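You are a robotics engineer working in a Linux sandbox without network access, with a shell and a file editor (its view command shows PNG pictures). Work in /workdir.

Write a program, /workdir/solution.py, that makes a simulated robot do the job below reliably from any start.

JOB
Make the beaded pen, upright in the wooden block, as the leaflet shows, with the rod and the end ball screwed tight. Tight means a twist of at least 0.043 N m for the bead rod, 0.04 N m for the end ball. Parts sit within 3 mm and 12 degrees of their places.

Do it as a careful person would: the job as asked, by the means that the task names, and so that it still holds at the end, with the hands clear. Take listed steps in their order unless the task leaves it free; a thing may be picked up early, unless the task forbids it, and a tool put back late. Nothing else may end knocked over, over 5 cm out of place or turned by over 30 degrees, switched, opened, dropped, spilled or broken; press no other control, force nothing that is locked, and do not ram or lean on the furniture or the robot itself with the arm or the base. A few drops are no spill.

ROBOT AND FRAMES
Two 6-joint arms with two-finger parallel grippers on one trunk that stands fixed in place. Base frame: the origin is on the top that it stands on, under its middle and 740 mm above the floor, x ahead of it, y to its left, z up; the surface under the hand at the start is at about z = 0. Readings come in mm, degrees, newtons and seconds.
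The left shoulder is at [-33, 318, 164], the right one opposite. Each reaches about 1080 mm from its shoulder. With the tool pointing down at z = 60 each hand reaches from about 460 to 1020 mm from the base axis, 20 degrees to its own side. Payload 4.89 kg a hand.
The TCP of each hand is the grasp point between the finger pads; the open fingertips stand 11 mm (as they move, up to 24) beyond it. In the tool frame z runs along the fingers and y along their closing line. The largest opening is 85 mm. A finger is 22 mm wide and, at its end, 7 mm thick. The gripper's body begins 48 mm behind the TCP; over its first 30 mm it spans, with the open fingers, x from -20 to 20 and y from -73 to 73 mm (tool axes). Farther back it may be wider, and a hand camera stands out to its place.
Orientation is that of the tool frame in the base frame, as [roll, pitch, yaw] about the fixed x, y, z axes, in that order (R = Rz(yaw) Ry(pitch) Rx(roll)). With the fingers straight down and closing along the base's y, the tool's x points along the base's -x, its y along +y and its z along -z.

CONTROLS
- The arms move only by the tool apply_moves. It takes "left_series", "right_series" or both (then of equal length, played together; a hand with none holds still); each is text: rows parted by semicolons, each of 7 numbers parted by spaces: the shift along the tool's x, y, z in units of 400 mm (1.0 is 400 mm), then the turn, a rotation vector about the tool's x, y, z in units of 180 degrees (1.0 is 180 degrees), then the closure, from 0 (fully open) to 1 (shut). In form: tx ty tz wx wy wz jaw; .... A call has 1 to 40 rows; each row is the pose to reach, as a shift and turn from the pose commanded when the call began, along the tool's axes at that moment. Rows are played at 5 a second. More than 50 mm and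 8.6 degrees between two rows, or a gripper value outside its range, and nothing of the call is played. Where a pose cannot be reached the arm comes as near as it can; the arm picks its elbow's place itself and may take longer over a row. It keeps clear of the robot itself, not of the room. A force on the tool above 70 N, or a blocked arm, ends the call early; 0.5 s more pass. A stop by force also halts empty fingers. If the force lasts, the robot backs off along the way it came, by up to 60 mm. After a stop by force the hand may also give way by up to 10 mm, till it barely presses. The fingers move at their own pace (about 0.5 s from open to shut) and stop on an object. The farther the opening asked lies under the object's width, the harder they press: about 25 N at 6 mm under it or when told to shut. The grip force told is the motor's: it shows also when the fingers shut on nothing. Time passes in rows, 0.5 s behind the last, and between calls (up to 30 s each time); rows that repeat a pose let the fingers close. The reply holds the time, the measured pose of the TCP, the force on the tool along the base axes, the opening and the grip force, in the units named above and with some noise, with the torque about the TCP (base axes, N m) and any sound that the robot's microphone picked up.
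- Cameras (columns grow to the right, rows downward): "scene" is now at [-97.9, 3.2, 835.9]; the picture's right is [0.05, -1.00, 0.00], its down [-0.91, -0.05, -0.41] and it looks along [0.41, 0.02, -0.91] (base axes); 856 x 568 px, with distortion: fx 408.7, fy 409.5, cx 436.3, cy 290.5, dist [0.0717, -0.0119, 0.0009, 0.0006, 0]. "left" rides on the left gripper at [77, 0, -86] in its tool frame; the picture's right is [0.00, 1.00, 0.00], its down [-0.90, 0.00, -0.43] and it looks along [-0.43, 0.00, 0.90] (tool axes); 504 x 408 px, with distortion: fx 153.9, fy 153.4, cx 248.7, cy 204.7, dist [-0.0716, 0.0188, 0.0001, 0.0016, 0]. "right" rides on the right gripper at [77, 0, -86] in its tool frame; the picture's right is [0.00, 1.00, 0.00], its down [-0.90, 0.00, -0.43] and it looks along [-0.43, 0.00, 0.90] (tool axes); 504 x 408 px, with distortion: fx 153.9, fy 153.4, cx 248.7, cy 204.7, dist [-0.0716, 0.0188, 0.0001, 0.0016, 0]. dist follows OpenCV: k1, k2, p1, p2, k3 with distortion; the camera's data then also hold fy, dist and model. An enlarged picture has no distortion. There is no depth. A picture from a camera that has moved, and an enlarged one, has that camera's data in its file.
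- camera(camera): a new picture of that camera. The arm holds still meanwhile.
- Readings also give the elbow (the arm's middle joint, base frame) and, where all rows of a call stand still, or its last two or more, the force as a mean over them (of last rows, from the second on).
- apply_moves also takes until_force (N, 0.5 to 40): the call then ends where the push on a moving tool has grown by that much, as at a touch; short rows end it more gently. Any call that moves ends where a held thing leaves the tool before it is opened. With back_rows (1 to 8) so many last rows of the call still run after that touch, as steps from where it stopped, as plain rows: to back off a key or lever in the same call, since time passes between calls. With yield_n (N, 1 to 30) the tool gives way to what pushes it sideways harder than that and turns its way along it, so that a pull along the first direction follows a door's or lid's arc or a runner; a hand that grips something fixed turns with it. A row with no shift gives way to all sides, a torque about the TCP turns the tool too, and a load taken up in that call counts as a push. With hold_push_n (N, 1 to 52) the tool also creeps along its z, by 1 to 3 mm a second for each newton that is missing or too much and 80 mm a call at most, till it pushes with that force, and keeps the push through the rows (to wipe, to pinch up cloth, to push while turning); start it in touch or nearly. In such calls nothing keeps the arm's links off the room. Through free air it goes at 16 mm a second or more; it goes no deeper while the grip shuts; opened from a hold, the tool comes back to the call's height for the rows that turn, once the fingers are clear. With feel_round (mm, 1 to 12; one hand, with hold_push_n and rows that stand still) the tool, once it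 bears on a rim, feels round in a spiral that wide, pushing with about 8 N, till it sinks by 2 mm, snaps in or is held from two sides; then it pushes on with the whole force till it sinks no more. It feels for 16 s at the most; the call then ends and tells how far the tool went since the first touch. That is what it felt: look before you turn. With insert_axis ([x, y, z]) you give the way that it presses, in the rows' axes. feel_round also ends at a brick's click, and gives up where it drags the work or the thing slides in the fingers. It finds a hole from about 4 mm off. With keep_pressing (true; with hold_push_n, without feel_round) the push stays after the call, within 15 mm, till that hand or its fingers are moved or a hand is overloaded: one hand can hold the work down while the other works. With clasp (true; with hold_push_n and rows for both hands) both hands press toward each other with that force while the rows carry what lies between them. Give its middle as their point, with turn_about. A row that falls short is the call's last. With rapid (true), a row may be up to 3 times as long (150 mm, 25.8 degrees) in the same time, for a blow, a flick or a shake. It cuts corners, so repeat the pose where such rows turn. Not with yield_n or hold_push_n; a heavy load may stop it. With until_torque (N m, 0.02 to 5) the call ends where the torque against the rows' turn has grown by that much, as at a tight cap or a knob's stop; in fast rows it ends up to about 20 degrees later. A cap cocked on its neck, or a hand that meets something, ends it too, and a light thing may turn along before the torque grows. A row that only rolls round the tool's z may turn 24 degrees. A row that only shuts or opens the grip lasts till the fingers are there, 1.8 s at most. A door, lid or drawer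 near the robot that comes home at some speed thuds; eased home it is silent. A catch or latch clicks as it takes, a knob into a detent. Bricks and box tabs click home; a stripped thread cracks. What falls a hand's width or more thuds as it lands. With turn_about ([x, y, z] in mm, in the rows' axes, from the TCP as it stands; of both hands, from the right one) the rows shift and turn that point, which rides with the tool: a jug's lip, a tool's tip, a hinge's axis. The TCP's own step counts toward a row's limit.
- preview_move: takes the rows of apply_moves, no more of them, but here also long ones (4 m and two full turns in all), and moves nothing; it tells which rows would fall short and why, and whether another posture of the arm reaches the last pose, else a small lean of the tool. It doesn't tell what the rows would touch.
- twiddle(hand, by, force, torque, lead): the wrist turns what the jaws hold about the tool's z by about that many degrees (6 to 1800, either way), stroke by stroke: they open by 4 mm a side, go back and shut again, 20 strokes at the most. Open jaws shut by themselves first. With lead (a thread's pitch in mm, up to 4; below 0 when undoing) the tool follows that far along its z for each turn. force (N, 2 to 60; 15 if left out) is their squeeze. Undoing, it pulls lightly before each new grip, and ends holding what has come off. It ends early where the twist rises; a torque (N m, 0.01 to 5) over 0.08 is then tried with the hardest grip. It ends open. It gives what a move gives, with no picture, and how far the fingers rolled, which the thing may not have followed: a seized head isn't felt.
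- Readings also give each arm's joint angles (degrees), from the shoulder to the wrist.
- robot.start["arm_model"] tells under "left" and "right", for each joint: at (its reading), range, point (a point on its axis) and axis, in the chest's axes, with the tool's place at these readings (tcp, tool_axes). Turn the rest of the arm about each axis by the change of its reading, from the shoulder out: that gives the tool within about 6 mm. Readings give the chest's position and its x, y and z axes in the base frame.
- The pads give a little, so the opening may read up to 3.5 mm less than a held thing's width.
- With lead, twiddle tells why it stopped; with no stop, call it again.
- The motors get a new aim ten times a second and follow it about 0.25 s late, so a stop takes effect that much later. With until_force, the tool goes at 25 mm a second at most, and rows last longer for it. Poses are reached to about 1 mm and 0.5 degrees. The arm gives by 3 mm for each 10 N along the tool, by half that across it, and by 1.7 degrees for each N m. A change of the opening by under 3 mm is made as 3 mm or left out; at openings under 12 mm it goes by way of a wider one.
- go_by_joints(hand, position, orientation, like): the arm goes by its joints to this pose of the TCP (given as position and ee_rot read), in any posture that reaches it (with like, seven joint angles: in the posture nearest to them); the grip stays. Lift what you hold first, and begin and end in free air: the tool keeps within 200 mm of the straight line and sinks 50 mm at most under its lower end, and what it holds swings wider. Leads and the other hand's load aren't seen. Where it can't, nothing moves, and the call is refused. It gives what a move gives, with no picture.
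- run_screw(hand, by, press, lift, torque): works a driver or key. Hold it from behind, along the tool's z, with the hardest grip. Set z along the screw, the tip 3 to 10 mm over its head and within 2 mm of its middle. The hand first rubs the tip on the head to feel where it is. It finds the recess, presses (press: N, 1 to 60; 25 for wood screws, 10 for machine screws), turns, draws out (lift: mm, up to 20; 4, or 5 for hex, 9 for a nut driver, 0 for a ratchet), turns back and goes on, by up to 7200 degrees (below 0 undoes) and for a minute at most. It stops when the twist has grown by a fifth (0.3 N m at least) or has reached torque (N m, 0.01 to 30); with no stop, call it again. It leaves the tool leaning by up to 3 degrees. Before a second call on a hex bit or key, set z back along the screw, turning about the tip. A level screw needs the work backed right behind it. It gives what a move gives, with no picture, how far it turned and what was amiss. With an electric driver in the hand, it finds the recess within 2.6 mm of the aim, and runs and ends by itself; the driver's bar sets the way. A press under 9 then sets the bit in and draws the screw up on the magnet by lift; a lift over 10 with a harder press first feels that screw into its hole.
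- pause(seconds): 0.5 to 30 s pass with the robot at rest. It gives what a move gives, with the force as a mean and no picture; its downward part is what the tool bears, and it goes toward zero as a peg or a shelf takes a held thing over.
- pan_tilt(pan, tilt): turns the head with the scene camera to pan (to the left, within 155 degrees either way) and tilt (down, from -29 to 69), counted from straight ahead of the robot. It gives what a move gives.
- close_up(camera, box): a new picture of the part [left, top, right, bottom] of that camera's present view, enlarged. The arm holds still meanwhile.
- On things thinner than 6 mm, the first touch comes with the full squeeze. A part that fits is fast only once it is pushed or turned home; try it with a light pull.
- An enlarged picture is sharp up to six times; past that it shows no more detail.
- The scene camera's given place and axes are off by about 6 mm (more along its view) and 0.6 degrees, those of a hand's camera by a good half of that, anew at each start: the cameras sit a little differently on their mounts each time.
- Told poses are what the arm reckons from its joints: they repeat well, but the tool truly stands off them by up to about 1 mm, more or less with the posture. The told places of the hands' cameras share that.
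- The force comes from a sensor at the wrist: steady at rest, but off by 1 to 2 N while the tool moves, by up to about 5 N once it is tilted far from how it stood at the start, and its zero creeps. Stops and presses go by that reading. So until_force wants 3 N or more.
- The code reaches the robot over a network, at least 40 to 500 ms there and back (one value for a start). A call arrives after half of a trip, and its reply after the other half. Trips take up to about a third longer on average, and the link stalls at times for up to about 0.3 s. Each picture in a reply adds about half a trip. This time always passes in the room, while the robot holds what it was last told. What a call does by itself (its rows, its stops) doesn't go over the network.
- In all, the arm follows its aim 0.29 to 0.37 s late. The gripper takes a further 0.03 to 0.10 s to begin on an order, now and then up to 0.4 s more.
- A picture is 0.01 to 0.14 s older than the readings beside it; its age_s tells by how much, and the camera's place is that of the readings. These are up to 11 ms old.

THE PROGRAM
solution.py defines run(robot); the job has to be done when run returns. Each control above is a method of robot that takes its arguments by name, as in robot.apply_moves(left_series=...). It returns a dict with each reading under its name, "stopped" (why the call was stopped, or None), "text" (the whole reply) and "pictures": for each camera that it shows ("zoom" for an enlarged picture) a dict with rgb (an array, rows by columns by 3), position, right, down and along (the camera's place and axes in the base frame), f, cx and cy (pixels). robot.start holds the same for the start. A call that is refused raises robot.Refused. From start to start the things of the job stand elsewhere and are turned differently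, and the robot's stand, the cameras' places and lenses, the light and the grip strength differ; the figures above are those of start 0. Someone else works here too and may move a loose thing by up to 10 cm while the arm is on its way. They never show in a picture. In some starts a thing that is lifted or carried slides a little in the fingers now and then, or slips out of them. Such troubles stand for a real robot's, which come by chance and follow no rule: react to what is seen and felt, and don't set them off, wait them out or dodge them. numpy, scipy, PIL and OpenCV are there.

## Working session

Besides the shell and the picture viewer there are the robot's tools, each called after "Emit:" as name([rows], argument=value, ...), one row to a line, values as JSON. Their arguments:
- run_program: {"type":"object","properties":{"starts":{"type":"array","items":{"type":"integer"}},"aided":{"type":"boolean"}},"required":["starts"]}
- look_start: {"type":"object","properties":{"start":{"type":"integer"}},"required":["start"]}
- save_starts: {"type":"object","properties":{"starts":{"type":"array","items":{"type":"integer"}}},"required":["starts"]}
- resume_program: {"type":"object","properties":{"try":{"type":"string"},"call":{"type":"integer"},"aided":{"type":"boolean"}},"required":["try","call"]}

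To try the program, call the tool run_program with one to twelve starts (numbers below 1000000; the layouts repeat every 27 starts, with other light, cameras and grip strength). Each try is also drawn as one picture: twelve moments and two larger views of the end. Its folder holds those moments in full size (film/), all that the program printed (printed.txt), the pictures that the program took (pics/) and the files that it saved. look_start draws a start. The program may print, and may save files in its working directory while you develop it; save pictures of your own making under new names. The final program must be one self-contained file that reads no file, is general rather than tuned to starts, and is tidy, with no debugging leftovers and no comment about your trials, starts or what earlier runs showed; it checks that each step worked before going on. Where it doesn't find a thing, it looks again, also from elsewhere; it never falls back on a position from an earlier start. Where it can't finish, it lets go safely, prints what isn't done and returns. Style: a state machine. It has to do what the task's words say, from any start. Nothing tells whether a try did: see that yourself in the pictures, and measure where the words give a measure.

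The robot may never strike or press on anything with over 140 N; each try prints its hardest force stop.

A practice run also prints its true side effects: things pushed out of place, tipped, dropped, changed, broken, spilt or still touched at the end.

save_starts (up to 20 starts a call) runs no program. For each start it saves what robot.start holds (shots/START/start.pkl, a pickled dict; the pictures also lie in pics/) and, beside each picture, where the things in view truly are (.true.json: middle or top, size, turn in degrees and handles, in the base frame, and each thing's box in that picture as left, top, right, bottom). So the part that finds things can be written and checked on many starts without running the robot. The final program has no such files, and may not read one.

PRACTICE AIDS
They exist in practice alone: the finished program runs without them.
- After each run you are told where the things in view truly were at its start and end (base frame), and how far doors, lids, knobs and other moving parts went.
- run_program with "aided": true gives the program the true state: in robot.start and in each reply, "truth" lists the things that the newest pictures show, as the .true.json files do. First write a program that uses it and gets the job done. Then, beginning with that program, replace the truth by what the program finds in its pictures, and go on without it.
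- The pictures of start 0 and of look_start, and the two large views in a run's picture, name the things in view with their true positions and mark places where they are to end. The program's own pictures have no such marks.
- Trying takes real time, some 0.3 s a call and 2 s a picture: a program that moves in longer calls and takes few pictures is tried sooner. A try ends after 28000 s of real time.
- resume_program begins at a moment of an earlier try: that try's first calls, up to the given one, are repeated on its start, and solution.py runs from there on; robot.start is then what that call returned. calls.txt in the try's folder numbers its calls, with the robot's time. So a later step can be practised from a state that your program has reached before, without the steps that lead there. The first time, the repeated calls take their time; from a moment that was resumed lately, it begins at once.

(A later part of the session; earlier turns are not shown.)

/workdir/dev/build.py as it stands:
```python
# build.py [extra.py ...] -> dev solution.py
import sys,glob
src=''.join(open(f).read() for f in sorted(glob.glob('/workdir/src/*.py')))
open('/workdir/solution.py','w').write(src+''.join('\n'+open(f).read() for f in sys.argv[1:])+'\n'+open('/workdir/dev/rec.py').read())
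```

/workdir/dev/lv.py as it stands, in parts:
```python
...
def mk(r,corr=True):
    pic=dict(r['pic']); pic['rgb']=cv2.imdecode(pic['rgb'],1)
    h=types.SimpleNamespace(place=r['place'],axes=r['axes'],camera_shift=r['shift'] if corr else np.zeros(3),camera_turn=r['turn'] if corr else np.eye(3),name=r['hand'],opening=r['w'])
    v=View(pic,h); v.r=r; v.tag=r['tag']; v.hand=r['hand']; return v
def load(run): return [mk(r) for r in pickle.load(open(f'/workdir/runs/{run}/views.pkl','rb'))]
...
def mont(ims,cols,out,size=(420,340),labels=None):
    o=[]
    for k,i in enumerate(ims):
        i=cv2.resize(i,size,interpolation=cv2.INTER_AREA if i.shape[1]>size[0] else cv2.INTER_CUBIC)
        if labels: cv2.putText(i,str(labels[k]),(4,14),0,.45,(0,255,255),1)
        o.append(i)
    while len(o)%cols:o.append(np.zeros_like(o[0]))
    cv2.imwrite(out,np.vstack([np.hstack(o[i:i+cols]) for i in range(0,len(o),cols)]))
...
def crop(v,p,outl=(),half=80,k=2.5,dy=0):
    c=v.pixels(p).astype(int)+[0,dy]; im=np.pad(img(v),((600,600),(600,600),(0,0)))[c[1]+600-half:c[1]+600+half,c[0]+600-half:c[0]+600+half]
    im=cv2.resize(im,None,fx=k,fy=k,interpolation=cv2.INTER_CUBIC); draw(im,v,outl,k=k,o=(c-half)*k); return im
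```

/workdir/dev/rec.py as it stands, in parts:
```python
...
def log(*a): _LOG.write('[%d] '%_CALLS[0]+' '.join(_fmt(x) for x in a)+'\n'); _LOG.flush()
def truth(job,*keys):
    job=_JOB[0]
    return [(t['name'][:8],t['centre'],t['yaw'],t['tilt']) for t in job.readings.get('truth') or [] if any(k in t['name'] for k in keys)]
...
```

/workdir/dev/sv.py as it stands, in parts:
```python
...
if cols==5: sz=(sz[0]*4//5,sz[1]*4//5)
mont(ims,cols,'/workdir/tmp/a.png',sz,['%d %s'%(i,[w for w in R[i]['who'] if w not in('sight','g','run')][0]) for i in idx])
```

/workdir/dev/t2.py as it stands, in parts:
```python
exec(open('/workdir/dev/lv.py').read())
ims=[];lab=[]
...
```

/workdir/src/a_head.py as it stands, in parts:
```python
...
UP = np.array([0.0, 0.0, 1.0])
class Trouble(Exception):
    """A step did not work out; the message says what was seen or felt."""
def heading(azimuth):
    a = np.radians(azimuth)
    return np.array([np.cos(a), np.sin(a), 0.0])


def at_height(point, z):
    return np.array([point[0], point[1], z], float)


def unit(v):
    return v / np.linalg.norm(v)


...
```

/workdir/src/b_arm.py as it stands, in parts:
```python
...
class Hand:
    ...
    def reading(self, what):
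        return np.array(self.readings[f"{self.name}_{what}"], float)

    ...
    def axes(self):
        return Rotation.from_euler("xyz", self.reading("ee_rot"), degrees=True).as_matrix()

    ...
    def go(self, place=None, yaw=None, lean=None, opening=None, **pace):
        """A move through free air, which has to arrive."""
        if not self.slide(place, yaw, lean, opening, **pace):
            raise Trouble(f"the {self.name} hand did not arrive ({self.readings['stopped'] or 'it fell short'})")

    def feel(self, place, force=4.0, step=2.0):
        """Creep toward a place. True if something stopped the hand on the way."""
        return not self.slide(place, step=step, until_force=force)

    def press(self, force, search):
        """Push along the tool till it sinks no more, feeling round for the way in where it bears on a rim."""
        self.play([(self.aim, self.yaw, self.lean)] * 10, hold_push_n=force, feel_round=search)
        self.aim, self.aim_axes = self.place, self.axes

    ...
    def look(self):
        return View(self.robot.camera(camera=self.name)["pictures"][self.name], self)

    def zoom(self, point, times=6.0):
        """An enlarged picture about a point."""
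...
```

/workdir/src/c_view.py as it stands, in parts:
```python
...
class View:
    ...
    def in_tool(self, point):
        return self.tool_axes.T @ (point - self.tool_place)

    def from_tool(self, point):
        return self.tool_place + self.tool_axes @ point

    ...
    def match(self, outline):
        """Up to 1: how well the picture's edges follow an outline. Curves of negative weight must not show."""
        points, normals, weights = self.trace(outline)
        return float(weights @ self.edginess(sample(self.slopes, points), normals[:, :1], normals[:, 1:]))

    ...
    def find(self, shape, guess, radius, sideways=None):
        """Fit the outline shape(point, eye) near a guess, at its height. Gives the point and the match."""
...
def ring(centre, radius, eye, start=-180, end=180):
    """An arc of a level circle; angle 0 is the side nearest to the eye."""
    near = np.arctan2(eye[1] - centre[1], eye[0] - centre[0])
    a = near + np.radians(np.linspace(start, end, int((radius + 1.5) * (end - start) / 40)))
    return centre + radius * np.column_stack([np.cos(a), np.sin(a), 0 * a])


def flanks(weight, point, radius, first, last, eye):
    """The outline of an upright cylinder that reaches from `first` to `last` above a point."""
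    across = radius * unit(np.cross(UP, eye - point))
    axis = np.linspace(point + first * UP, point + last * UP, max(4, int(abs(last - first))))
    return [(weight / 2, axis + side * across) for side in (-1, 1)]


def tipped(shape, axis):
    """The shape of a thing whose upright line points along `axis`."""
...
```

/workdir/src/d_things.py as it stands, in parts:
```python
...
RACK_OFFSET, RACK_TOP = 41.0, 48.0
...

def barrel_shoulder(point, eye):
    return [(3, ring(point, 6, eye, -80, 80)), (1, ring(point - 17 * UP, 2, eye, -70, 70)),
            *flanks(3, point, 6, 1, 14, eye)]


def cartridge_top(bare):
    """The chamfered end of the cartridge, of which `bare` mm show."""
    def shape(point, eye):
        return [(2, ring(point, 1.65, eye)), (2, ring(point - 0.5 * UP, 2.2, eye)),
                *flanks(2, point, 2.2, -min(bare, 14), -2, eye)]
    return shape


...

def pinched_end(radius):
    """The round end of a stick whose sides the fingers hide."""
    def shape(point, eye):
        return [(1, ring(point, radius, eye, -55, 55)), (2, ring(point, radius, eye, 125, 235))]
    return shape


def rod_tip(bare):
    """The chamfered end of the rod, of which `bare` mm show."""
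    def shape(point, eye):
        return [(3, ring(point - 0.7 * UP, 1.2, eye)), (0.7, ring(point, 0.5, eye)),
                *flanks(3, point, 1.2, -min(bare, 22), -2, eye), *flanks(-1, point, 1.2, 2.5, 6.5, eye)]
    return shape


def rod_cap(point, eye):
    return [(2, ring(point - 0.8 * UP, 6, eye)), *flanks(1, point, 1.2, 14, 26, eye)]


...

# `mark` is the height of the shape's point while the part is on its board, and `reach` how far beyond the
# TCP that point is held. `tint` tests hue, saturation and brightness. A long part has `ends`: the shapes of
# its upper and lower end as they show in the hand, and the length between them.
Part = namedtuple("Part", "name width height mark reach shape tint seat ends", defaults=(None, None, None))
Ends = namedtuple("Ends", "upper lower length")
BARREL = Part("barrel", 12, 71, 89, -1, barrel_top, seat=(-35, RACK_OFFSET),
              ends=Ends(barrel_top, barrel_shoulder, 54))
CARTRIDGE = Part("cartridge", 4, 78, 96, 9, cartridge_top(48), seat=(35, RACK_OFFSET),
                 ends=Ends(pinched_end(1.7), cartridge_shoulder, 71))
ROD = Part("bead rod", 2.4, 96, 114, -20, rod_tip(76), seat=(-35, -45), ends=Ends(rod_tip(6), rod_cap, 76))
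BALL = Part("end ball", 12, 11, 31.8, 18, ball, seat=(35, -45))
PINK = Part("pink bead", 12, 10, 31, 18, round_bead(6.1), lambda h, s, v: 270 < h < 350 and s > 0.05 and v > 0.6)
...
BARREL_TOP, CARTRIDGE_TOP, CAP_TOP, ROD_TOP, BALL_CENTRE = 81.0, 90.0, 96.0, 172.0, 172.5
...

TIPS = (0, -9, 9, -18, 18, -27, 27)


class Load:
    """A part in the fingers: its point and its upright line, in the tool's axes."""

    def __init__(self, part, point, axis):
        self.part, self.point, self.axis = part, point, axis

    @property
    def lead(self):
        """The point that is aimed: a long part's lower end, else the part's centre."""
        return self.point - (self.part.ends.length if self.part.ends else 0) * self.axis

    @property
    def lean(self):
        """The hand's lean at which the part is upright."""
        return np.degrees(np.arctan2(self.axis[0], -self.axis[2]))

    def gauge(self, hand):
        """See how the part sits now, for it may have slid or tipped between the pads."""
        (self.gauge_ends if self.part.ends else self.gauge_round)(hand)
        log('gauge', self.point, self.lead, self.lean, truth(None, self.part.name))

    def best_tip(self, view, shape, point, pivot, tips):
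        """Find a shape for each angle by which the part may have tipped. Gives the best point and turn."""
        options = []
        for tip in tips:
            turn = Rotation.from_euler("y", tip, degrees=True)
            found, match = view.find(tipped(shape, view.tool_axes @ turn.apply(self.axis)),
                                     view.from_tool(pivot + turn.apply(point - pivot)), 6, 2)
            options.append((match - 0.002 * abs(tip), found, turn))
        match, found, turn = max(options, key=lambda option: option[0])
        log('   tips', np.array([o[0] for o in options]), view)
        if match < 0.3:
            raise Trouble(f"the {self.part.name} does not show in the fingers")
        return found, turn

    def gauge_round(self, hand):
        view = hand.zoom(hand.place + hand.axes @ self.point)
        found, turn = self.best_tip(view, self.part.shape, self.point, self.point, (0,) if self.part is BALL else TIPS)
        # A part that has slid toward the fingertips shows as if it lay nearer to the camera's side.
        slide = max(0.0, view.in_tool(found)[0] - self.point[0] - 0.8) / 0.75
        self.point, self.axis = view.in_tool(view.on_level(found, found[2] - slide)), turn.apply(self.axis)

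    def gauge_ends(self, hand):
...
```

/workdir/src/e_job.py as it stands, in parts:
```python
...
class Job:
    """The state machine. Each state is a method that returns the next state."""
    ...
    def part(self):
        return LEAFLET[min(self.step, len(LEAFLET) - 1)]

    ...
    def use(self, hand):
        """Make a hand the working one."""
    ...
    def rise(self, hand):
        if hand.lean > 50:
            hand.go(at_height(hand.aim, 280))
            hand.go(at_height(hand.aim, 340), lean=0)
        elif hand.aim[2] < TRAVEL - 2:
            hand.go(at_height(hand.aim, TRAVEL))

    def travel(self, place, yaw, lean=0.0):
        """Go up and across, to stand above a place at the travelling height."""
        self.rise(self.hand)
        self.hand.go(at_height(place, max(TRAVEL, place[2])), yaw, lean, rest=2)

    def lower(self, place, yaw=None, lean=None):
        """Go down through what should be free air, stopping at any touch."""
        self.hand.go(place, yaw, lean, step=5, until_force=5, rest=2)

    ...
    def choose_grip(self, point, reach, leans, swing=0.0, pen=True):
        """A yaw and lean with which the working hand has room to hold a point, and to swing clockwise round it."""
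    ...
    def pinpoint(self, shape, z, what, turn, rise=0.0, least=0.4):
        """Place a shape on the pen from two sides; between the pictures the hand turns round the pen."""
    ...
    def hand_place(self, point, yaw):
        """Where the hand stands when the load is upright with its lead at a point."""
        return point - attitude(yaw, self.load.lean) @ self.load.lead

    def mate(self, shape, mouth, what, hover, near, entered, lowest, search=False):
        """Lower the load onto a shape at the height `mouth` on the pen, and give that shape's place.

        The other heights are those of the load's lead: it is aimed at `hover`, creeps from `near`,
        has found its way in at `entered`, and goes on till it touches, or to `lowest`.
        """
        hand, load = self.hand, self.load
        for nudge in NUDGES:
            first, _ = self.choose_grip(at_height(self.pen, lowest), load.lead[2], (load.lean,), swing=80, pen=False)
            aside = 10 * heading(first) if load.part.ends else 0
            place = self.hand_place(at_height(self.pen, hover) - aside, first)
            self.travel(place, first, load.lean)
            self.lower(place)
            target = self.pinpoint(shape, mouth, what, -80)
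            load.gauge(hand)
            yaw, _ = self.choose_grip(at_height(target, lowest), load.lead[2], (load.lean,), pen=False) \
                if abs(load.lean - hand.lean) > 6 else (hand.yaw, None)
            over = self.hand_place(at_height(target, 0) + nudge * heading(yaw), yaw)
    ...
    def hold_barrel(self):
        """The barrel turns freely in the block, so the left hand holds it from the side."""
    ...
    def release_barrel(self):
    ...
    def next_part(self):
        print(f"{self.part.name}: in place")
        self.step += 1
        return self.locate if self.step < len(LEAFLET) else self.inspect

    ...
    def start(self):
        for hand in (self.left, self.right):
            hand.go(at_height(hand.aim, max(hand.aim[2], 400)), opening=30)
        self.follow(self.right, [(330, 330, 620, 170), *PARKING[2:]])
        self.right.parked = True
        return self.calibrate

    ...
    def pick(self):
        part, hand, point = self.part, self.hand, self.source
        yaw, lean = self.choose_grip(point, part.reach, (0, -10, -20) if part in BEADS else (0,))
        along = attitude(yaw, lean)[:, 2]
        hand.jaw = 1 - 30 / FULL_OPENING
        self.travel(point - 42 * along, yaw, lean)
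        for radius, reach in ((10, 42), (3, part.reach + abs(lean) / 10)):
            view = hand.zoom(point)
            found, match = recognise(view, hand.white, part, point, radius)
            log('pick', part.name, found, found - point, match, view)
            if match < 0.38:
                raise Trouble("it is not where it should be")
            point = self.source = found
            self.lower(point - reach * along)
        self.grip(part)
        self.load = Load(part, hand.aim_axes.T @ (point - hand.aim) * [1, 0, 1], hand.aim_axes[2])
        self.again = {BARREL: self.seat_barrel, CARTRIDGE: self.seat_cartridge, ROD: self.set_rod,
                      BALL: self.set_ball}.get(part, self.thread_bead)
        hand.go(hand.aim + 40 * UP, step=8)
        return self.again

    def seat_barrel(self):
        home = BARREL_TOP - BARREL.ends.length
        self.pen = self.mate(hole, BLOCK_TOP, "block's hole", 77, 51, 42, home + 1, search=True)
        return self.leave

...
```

```bash
cd /workdir; cat > tmp/g1.py <<'E'
exec(open('/workdir/dev/lv.py').read())
ims=[]
for s in (9,2,0,13,16,5):
    R=pickle.load(open(f'/workdir/runs/032_start{s}/views.pkl','rb'))
    I=[i for i,r in enumerate(R) if r['step']==2 and 'gauge_ends' in r['who']]
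    P=[i for i,r in enumerate(R) if r['step']==2 and 'pick' in r['who'][:3]]
    i=I[0]; r=R[i]; v=mk(r); lead=r['held']-76*r['axis']
    p,m=v.find(tipped(rod_cap,v.tool_axes@r['axis']),v.from_tool(lead),6,2)
    print(s,len(I)//2,'held',r['held'],'lead',lead,'found',v.in_tool(p),round(m,2),'place',r['place'])
    ims.append(crop(v,p,rod_cap(p,v.eye),half=70,k=3,dy=-15))
mont(ims,3,'/workdir/tmp/a.png',(420,420))
E
python3 tmp/g1.py; for s in 9 2 0 13 16 5; do sed -n '/== set_rod/,/== screw_rod/p' runs/032_start$s/log.txt | grep "gauge\|mate\|home" | head -4| cut -c1-170; echo; done
```

```text
9 3 held [ -0.04   0.   -20.13] lead [ 0.03 -0.03 55.87] found [ 1.53  0.24 55.86] 0.54 place [ 176.1 -101.   179.8]
2 18 held [ -0.03   0.   -20.13] lead [-0.06  0.03 55.87] found [ 2.82  0.05 55.87] 0.52 place [ 182.1 -177.9  179.2]
0 5 held [  0.17   0.   -20.07] lead [ 0.17 -0.03 55.93] found [ 0.81 -0.26 55.93] 0.55 place [243.3 -24.8 180.1]
13 5 held [  0.1    0.   -19.97] lead [ 0.    0.   56.03] found [ 1.34  0.35 56.02] 0.56 place [164.9 -36.3 179.3]
16 1 held [  0.06  -0.   -19.78] lead [-0.01  0.03 56.22] found [ 1.1   0.11 56.21] 0.6 place [137.9 -54.9 179.8]
5 1 held [  0.01  -0.   -20.17] lead [-0.06  0.13 55.83] found [ 0.82  0.45 55.83] 0.55 place [ 261.5 -100.1  178.9]
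[122] gauge [ -0.99   1.04 -20.74] [ 1.88  0.25 55.2 ] -2.2 [('bead rod', [176.0, -101.0, 152.0], -151.0, 0)]
[125] mate 0 False [  0.52   0.4  101.67] [0.4 1.  2.7]
[135] gauge [ -1.06   1.08 -20.84] [ 2.01  0.13 55.09] -2.3 [('bead rod', [176.0, -101.0, 150.0], -170.0, 2)]
[138] mate 0 False [ -0.05   0.49 101.67] [0.2 1.2 2.4]

[122] gauge [ -1.68  -0.54 -20.65] [ 3.16  0.05 55.19] -3.6 [('bead rod', [183.0, -178.0, 148.0], -139.0, 0)]
[124] mate 0 True [  0.18  -0.31 114.12] [-0.1 -0.4  1.9]
[134] gauge [ -1.68  -0.55 -20.73] [ 3.16  0.27 55.11] -3.7 [('bead rod', [184.0, -177.0, 148.0], -139.0, 4)]
[136] mate 0 True [  0.21   0.5  114.  ] [ 0.  -0.7  2.7]

[123] gauge [ -0.5   -0.85 -21.2 ] [ 1.45 -0.26 54.77] -1.5 [('bead rod', [244.0, -25.0, 152.0], -144.0, 0)]
[126] mate 0 True [  0.03  -0.23 105.11] [ 0.  -0.3  1.1]
[136] gauge [ -0.49  -0.79 -21.23] [ 1.42 -0.12 54.75] -1.4 [('bead rod', [244.0, -24.0, 151.0], -142.0, 1)]
[139] mate 0 True [ -0.07  -0.22 105.24] [-0.5 -0.1  2. ]

[122] gauge [ -0.81   1.09 -20.71] [ 1.78  0.35 55.24] -1.9 [('bead rod', [165.0, -37.0, 151.0], -134.0, 0)]
[125] mate 0 True [  0.1    0.15 101.83] [0.1 0.2 0.3]
[135] gauge [ -0.83   1.14 -20.7 ] [ 1.82  0.29 55.24] -2.0 [('bead rod', [166.0, -37.0, 151.0], -130.0, 2)]
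[138] mate 0 True [  0.15  -0.38 102.23] [ 0.3 -0.4 -0.1]

[138] gauge [  0.02  -0.68 -17.85] [ 0.07  0.09 58.14] -0.0423 [('bead rod', [139.0, -55.0, 151.0], -160.0, 0)]
[141] mate 0 False [ -0.08   0.32 100.36] [0.2 0.8 0.3]
[142] home True [-0.08  0.42 99.76] 95.0 [0.2 0.6 1.6]

[123] gauge [ -0.34   0.   -19.88] [ 0.67  0.46 56.11] -0.76 [('bead rod', [261.0, -100.0, 151.0], -168.0, 0)]
[126] mate 0 False [  0.25   0.17 100.29] [-0.2 -1.2  0.9]
[127] home True [ 0.05 -0.03 97.69] 95.0 [ 0.9 -0.4  1.5]
```

View /workdir/tmp/a.png

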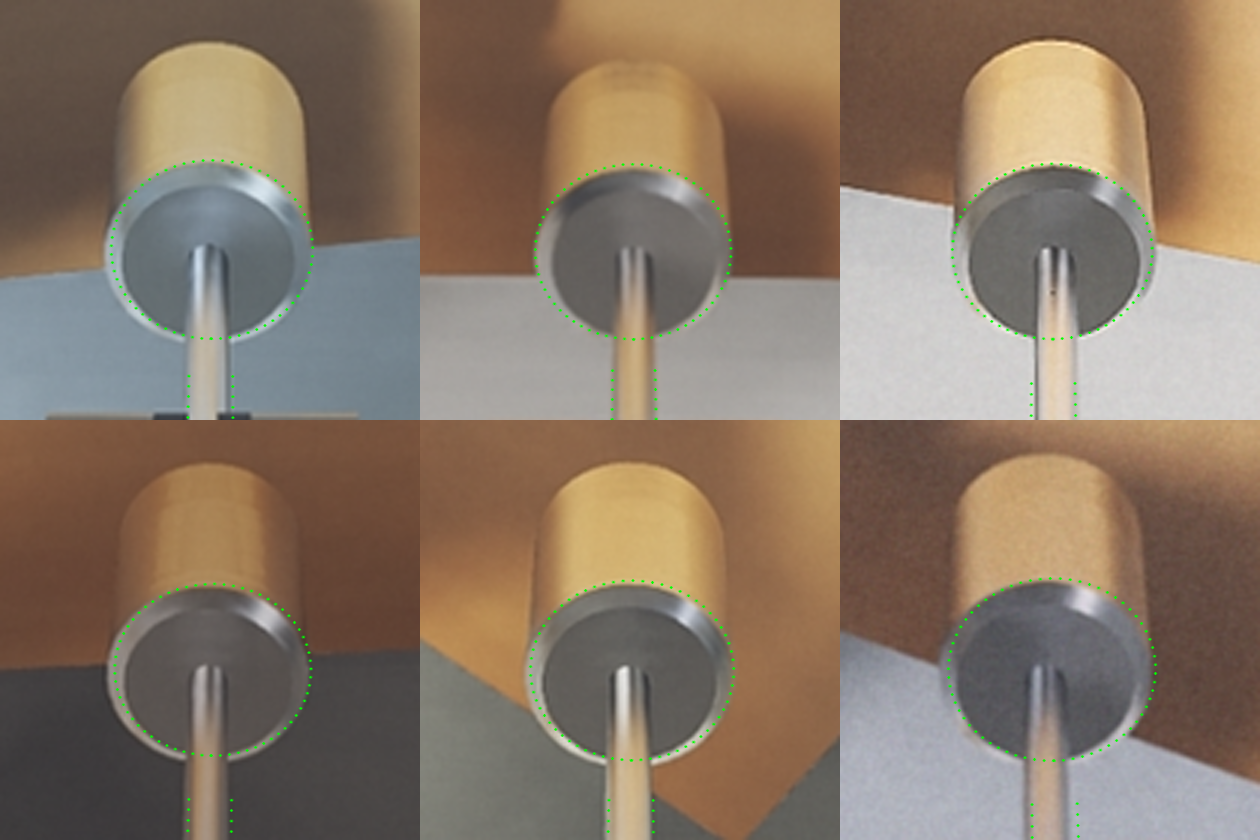

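```bash
cd /workdir; cat > tmp/g2.py <<'E'
exec(open('/workdir/dev/lv.py').read())
from scipy.optimize import differential_evolution as de
def cap(q):
    return lambda p,e:[(2,ring(p,q[0],e)),(1.5,ring(p-q[1]*UP,q[2],e)),(0.7,ring(p,1.2,e,-80,80))]
for s in (0,13,16,5):
    R=pickle.load(open(f'/workdir/runs/032_start{s}/views.pkl','rb'))
    I=[i for i,r in enumerate(R) if 'tighten_rod' in r['who']]
    V=[mk(R[i]) for i in I[:2]]; c=R[I[0]]['finds'][0][2]
    f=lambda x:-sum(v.match(cap(x[3:])(x[:3],v.eye)) for v in V)/2
    b=de(f,[(c[0]-1.5,c[0]+1.5),(c[1]-1.5,c[1]+1.5),(92,97),(4.8,5.5),(.5,1.3),(5.7,6.3)],seed=1,maxiter=60,tol=1e-3)
    print(s,b.x,b.fun)
for s in (9,2,0,13,16,5):
    R=pickle.load(open(f'/workdir/runs/032_start{s}/views.pkl','rb'))
    i=[i for i,r in enumerate(R) if r['step']==2 and 'gauge_ends' in r['who']][0]; r=R[i]; v=mk(r)
    def f(x):
        p=v.from_tool([0,x[0],x[1]]); return -v.match(cap(x[2:5])(p,v.eye))
    b=de(f,[(-1,1),(54,63),(4.8,5.5),(.5,1.3),(5.7,6.3)],seed=1,maxiter=60,tol=1e-3)
    p=v.from_tool([0,*b.x[:2]])
    hs=np.arange(14,22,.1); m=[v.match([(1,ring(p-h*UP,6,v.eye,-70,70))]) for h in hs]
    print(s,b.x,b.fun,'len',b.x[1]-r['held'][2],'height',hs[np.argmax(m)],max(m))
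E
python3 tmp/g2.py
```

```text
0 [232.12 -27.12  95.95   5.5    0.5    5.7 ] -0.6618374534081155
13 [154.76 -39.77  95.08   5.18   1.07   6.15] -0.6451580718646244
16 [127.52 -58.78  96.53   5.41   0.56   5.7 ] -0.6591400119257457
5 [251.3  -99.78  95.97   5.37   0.71   5.7 ] -0.6582893753880484
9 [ 0.02 58.07  5.19  0.87  6.3 ] -0.6051529926393271 len 78.20456074012702 height 19.899999999999977 0.8570224525851605
2 [ 0.17 60.81  5.1   1.3   6.02] -0.5280946820101717 len 80.93949613644398 height 18.999999999999982 0.4772066641830483
0 [ 0.07 56.76  5.15  1.3   5.94] -0.600802124386961 len 76.83280233148676 height 19.299999999999983 0.8313405614199383
13 [ 0.   57.77  5.12  0.83  6.28] -0.6175794321268108 len 77.74457767130872 height 19.299999999999983 0.6174688563982914
16 [ 0.04 57.48  5.11  0.92  6.23] -0.6309934401849218 len 77.25889026281682 height 19.299999999999983 0.7735516946200308
5 [ 0.19 56.72  5.12  1.3   6.07] -0.5774935130233316 len 76.89606360744878 height 19.299999999999983 0.7485476099373097
```

```bash
cd /workdir; cp -r src tmp/src_032; python3 - <<'E'
import re
p='src/d_things.py'; s=open(p).read()
s=s.replace('''def barrel_shoulder(point, eye):
    return [(3, ring(point, 6, eye, -80, 80)), (1, ring(point - 17 * UP, 2, eye, -70, 70)),
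            *flanks(3, point, 6, 1, 14, eye)]


''','')
s=s.replace('''    return [(2, ring(point - 0.8 * UP, 6, eye)), *flanks(1, point, 1.2, 14, 26, eye)]''',
'''    return [(4, ring(point, 5.15, eye)), (3, ring(point - UP, 6.15, eye)), (1, ring(point, 1.2, eye, -80, 80)),
            *flanks(1, point, 1.2, 6, 20, eye)]''')
s=s.replace('''def pinched_end(radius):
    """The round end of a stick whose sides the fingers hide."""
    def shape(point, eye):
        return [(1, ring(point, radius, eye, -55, 55)), (2, ring(point, radius, eye, 125, 235))]
    return shape
''','''def pinched_cartridge(point, eye):
    """The end of the cartridge while the fingers hide its sides."""
    return [(1, ring(point, 1.7, eye, -55, 55)), (2, ring(point, 1.7, eye, 125, 235))]
''')
a=s.index('# `mark` is'); b=s.index('BALL = Part')
s=s[:a]+'''# `mark` is the height of the shape's point while the part is on its board, and `reach` how far beyond the
# TCP that point is held. `tint` tests hue, saturation and brightness. A long part's lead, the point that is
# aimed when it is put in, lies `drop` below that point.
Part = namedtuple("Part", "name width height mark reach shape tint seat drop", defaults=(None, None, 0))
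BARREL = Part("barrel", 12, 71, 89, -1, barrel_top, seat=(-35, RACK_OFFSET), drop=54)
CARTRIDGE = Part("cartridge", 4, 78, 96, 9, cartridge_top(48), seat=(35, RACK_OFFSET), drop=71)
ROD = Part("bead rod", 2.4, 96, 114, -20, rod_tip(76), seat=(-35, -45), drop=76)
'''+s[b:]
a=s.index('TIPS = (0')
s=s[:a]+'''class Load:
    """A part in the fingers: its point and its upright line, in the tool's axes."""

    def __init__(self, part, point, axis):
        self.part, self.point, self.axis = part, point, axis

    @property
    def lead(self):
        return self.point - self.part.drop * self.axis

    @property
    def lean(self):
        """The hand's lean at which the part is upright."""
        return np.degrees(np.arctan2(self.axis[0], -self.axis[2]))

    def sight_line(self, hand, shape, point):
        """Find a shape near a point of the load. Gives the camera's place and the way from there to the shape."""
        view = hand.zoom(hand.place + hand.axes @ point)
        found, match = view.find(tipped(shape, view.tool_axes @ self.axis), view.from_tool(point), 6, 2)
        log('   line', view.in_tool(found), point, match, view)
        if match < 0.3:
            raise Trouble(f"the {self.part.name} does not show in the fingers")
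        return view.in_tool(view.eye), view.tool_axes.T @ (found - view.eye)

    def gauge(self, hand):
        """See how the part sits now: it may have slid along the fingers, and the cartridge hangs askew."""
        shape, point = {ROD: (rod_cap, self.lead), CARTRIDGE: (pinched_cartridge, self.point)
                        }.get(self.part, (self.part.shape, self.point))
        eye, sight = self.sight_line(hand, shape, point)
        self.point = self.point + eye + sight * (point[0] - eye[0]) / sight[0] - point
        if self.part is CARTRIDGE:
            eye, sight = self.sight_line(hand, cartridge_shoulder, self.lead)
            self.axis = unit(self.point - eye - sight * (self.lead[2] - eye[2]) / sight[2])
        log('gauge', self.point, self.lead, self.lean, truth(None, self.part.name))
'''
open(p,'w').write(s)
p='src/e_job.py'; s=open(p).read()
s=s.replace("if load.part.ends else 0","if load.part.drop else 0").replace("BARREL.ends.length","BARREL.drop")
s=s.replace("hand.aim_axes.T @ (point - hand.aim) * [1, 0, 1]","hand.axes.T @ (point - hand.place) * [1, 0, 1]")
open(p,'w').write(s)
E
cat > dev/x2.py <<'E'
OFFS=[(0,0),(.7,0),(-.7,0),(0,.7),(0,-.7),(1.4,0),(-1.4,0),(0,1.4),(0,-1.4),(2.2,0),(0,2.2)]
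def sweep(job,shape,mouth,hover,near,lowest,press=False,offs=OFFS):
    hand,load=job.hand,job.load
    for o in offs:
        first,_=job.choose_grip(at_height(job.pen,lowest),load.lead[2],(load.lean,),swing=80,pen=False)
        place=job.hand_place(at_height(job.pen,hover)-(10*heading(first) if load.part.drop else 0),first)
        if o is offs[0]: job.travel(place,first,load.lean); job.lower(place)
        else: hand.go(place,first)
        target=job.pinpoint(shape,mouth,'x',-80); load.gauge(hand); yaw=hand.yaw
        over=job.hand_place(at_height(target,0)+o[0]*heading(yaw)+o[1]*heading(yaw+90),yaw)
        hand.go(over+hover*UP,yaw,load.lean,rest=2); f0=hand.reading('contact_force')
        t=hand.feel(over+near*UP,step=5) or hand.feel(over+lowest*UP,3,step=.7)
        z=hand.place-over; f=hand.reading('contact_force')-f0; extra=''
        if press:
            hand.press(5,2.5); extra=('pressed',hand.place-over,hand.reading('contact_force')-f0,hand.readings['text'][:0],hand.readings['stopped'])
        hand.look()
        log('SWEEP',load.part.name,o,t,z,f,[(a[0],a[3]) for a in truth(job,load.part.name,'rod') if a[1][2]>70],*extra)
        hand.go(at_height(hand.aim,over[2]+hover),step=5)
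def until(job,state,stop):
    while state.__name__!=stop:
        log('==',state.__name__,job.readings['time']); state=state()
    return state
def run(robot):
    x=[t for t in robot.start['truth'] if 'block' in t['name']][0]['centre'][0]
    mode={166:'rod',281:'rod',227:'bead',265:'bead',232:'ball',156:'ball',282:'tilt',194:'tilt'}[round(x)]
    job=Job(robot); Job.tighten_rod=lambda s:(s.rise(s.hand),s.release_barrel(),s.next_part())[2]
    state=until(job,job.start,'set_rod')
    if mode=='rod':
        sweep(job,barrel_top,BARREL_TOP,124,114,95); until(job,state,'screw_rod'); return
    state=until(job,until(job,state,'screw_rod'),'locate')
    if mode=='bead':
        for k in range(2):
            state=until(job,state,'thread_bead'); on=ROD_TOP+job.part.height/2
            sweep(job,rod_tip(60),ROD_TOP,on+17,on+3,on-job.part.height-2,offs=OFFS[:1]+OFFS[5:]+[(-2.2,0),(0,-2.2)]); state=until(job,state,'locate')
        return
    job.step=10
    if mode=='tilt':
        cg=Job.choose_grip; Job.choose_grip=lambda s,p,r,l,**k:cg(s,p,r,(10,),**k)
        state=until(job,state,'set_ball'); Job.choose_grip=cg; job.load.axis=np.array([0,0,-1.])
    else: state=until(job,state,'set_ball')
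    job.hold_barrel(); job.use(job.right)
    sweep(job,rod_tip(60),ROD_TOP,196,181,170.5)
    sweep(job,rod_tip(60),ROD_TOP,196,181,170.5,True,[(0,0),(1.4,0),(-1.4,0),(0,2.2),(2.2,0)])
E
python3 dev/build.py dev/x2.py
```

```text
(no output)
```

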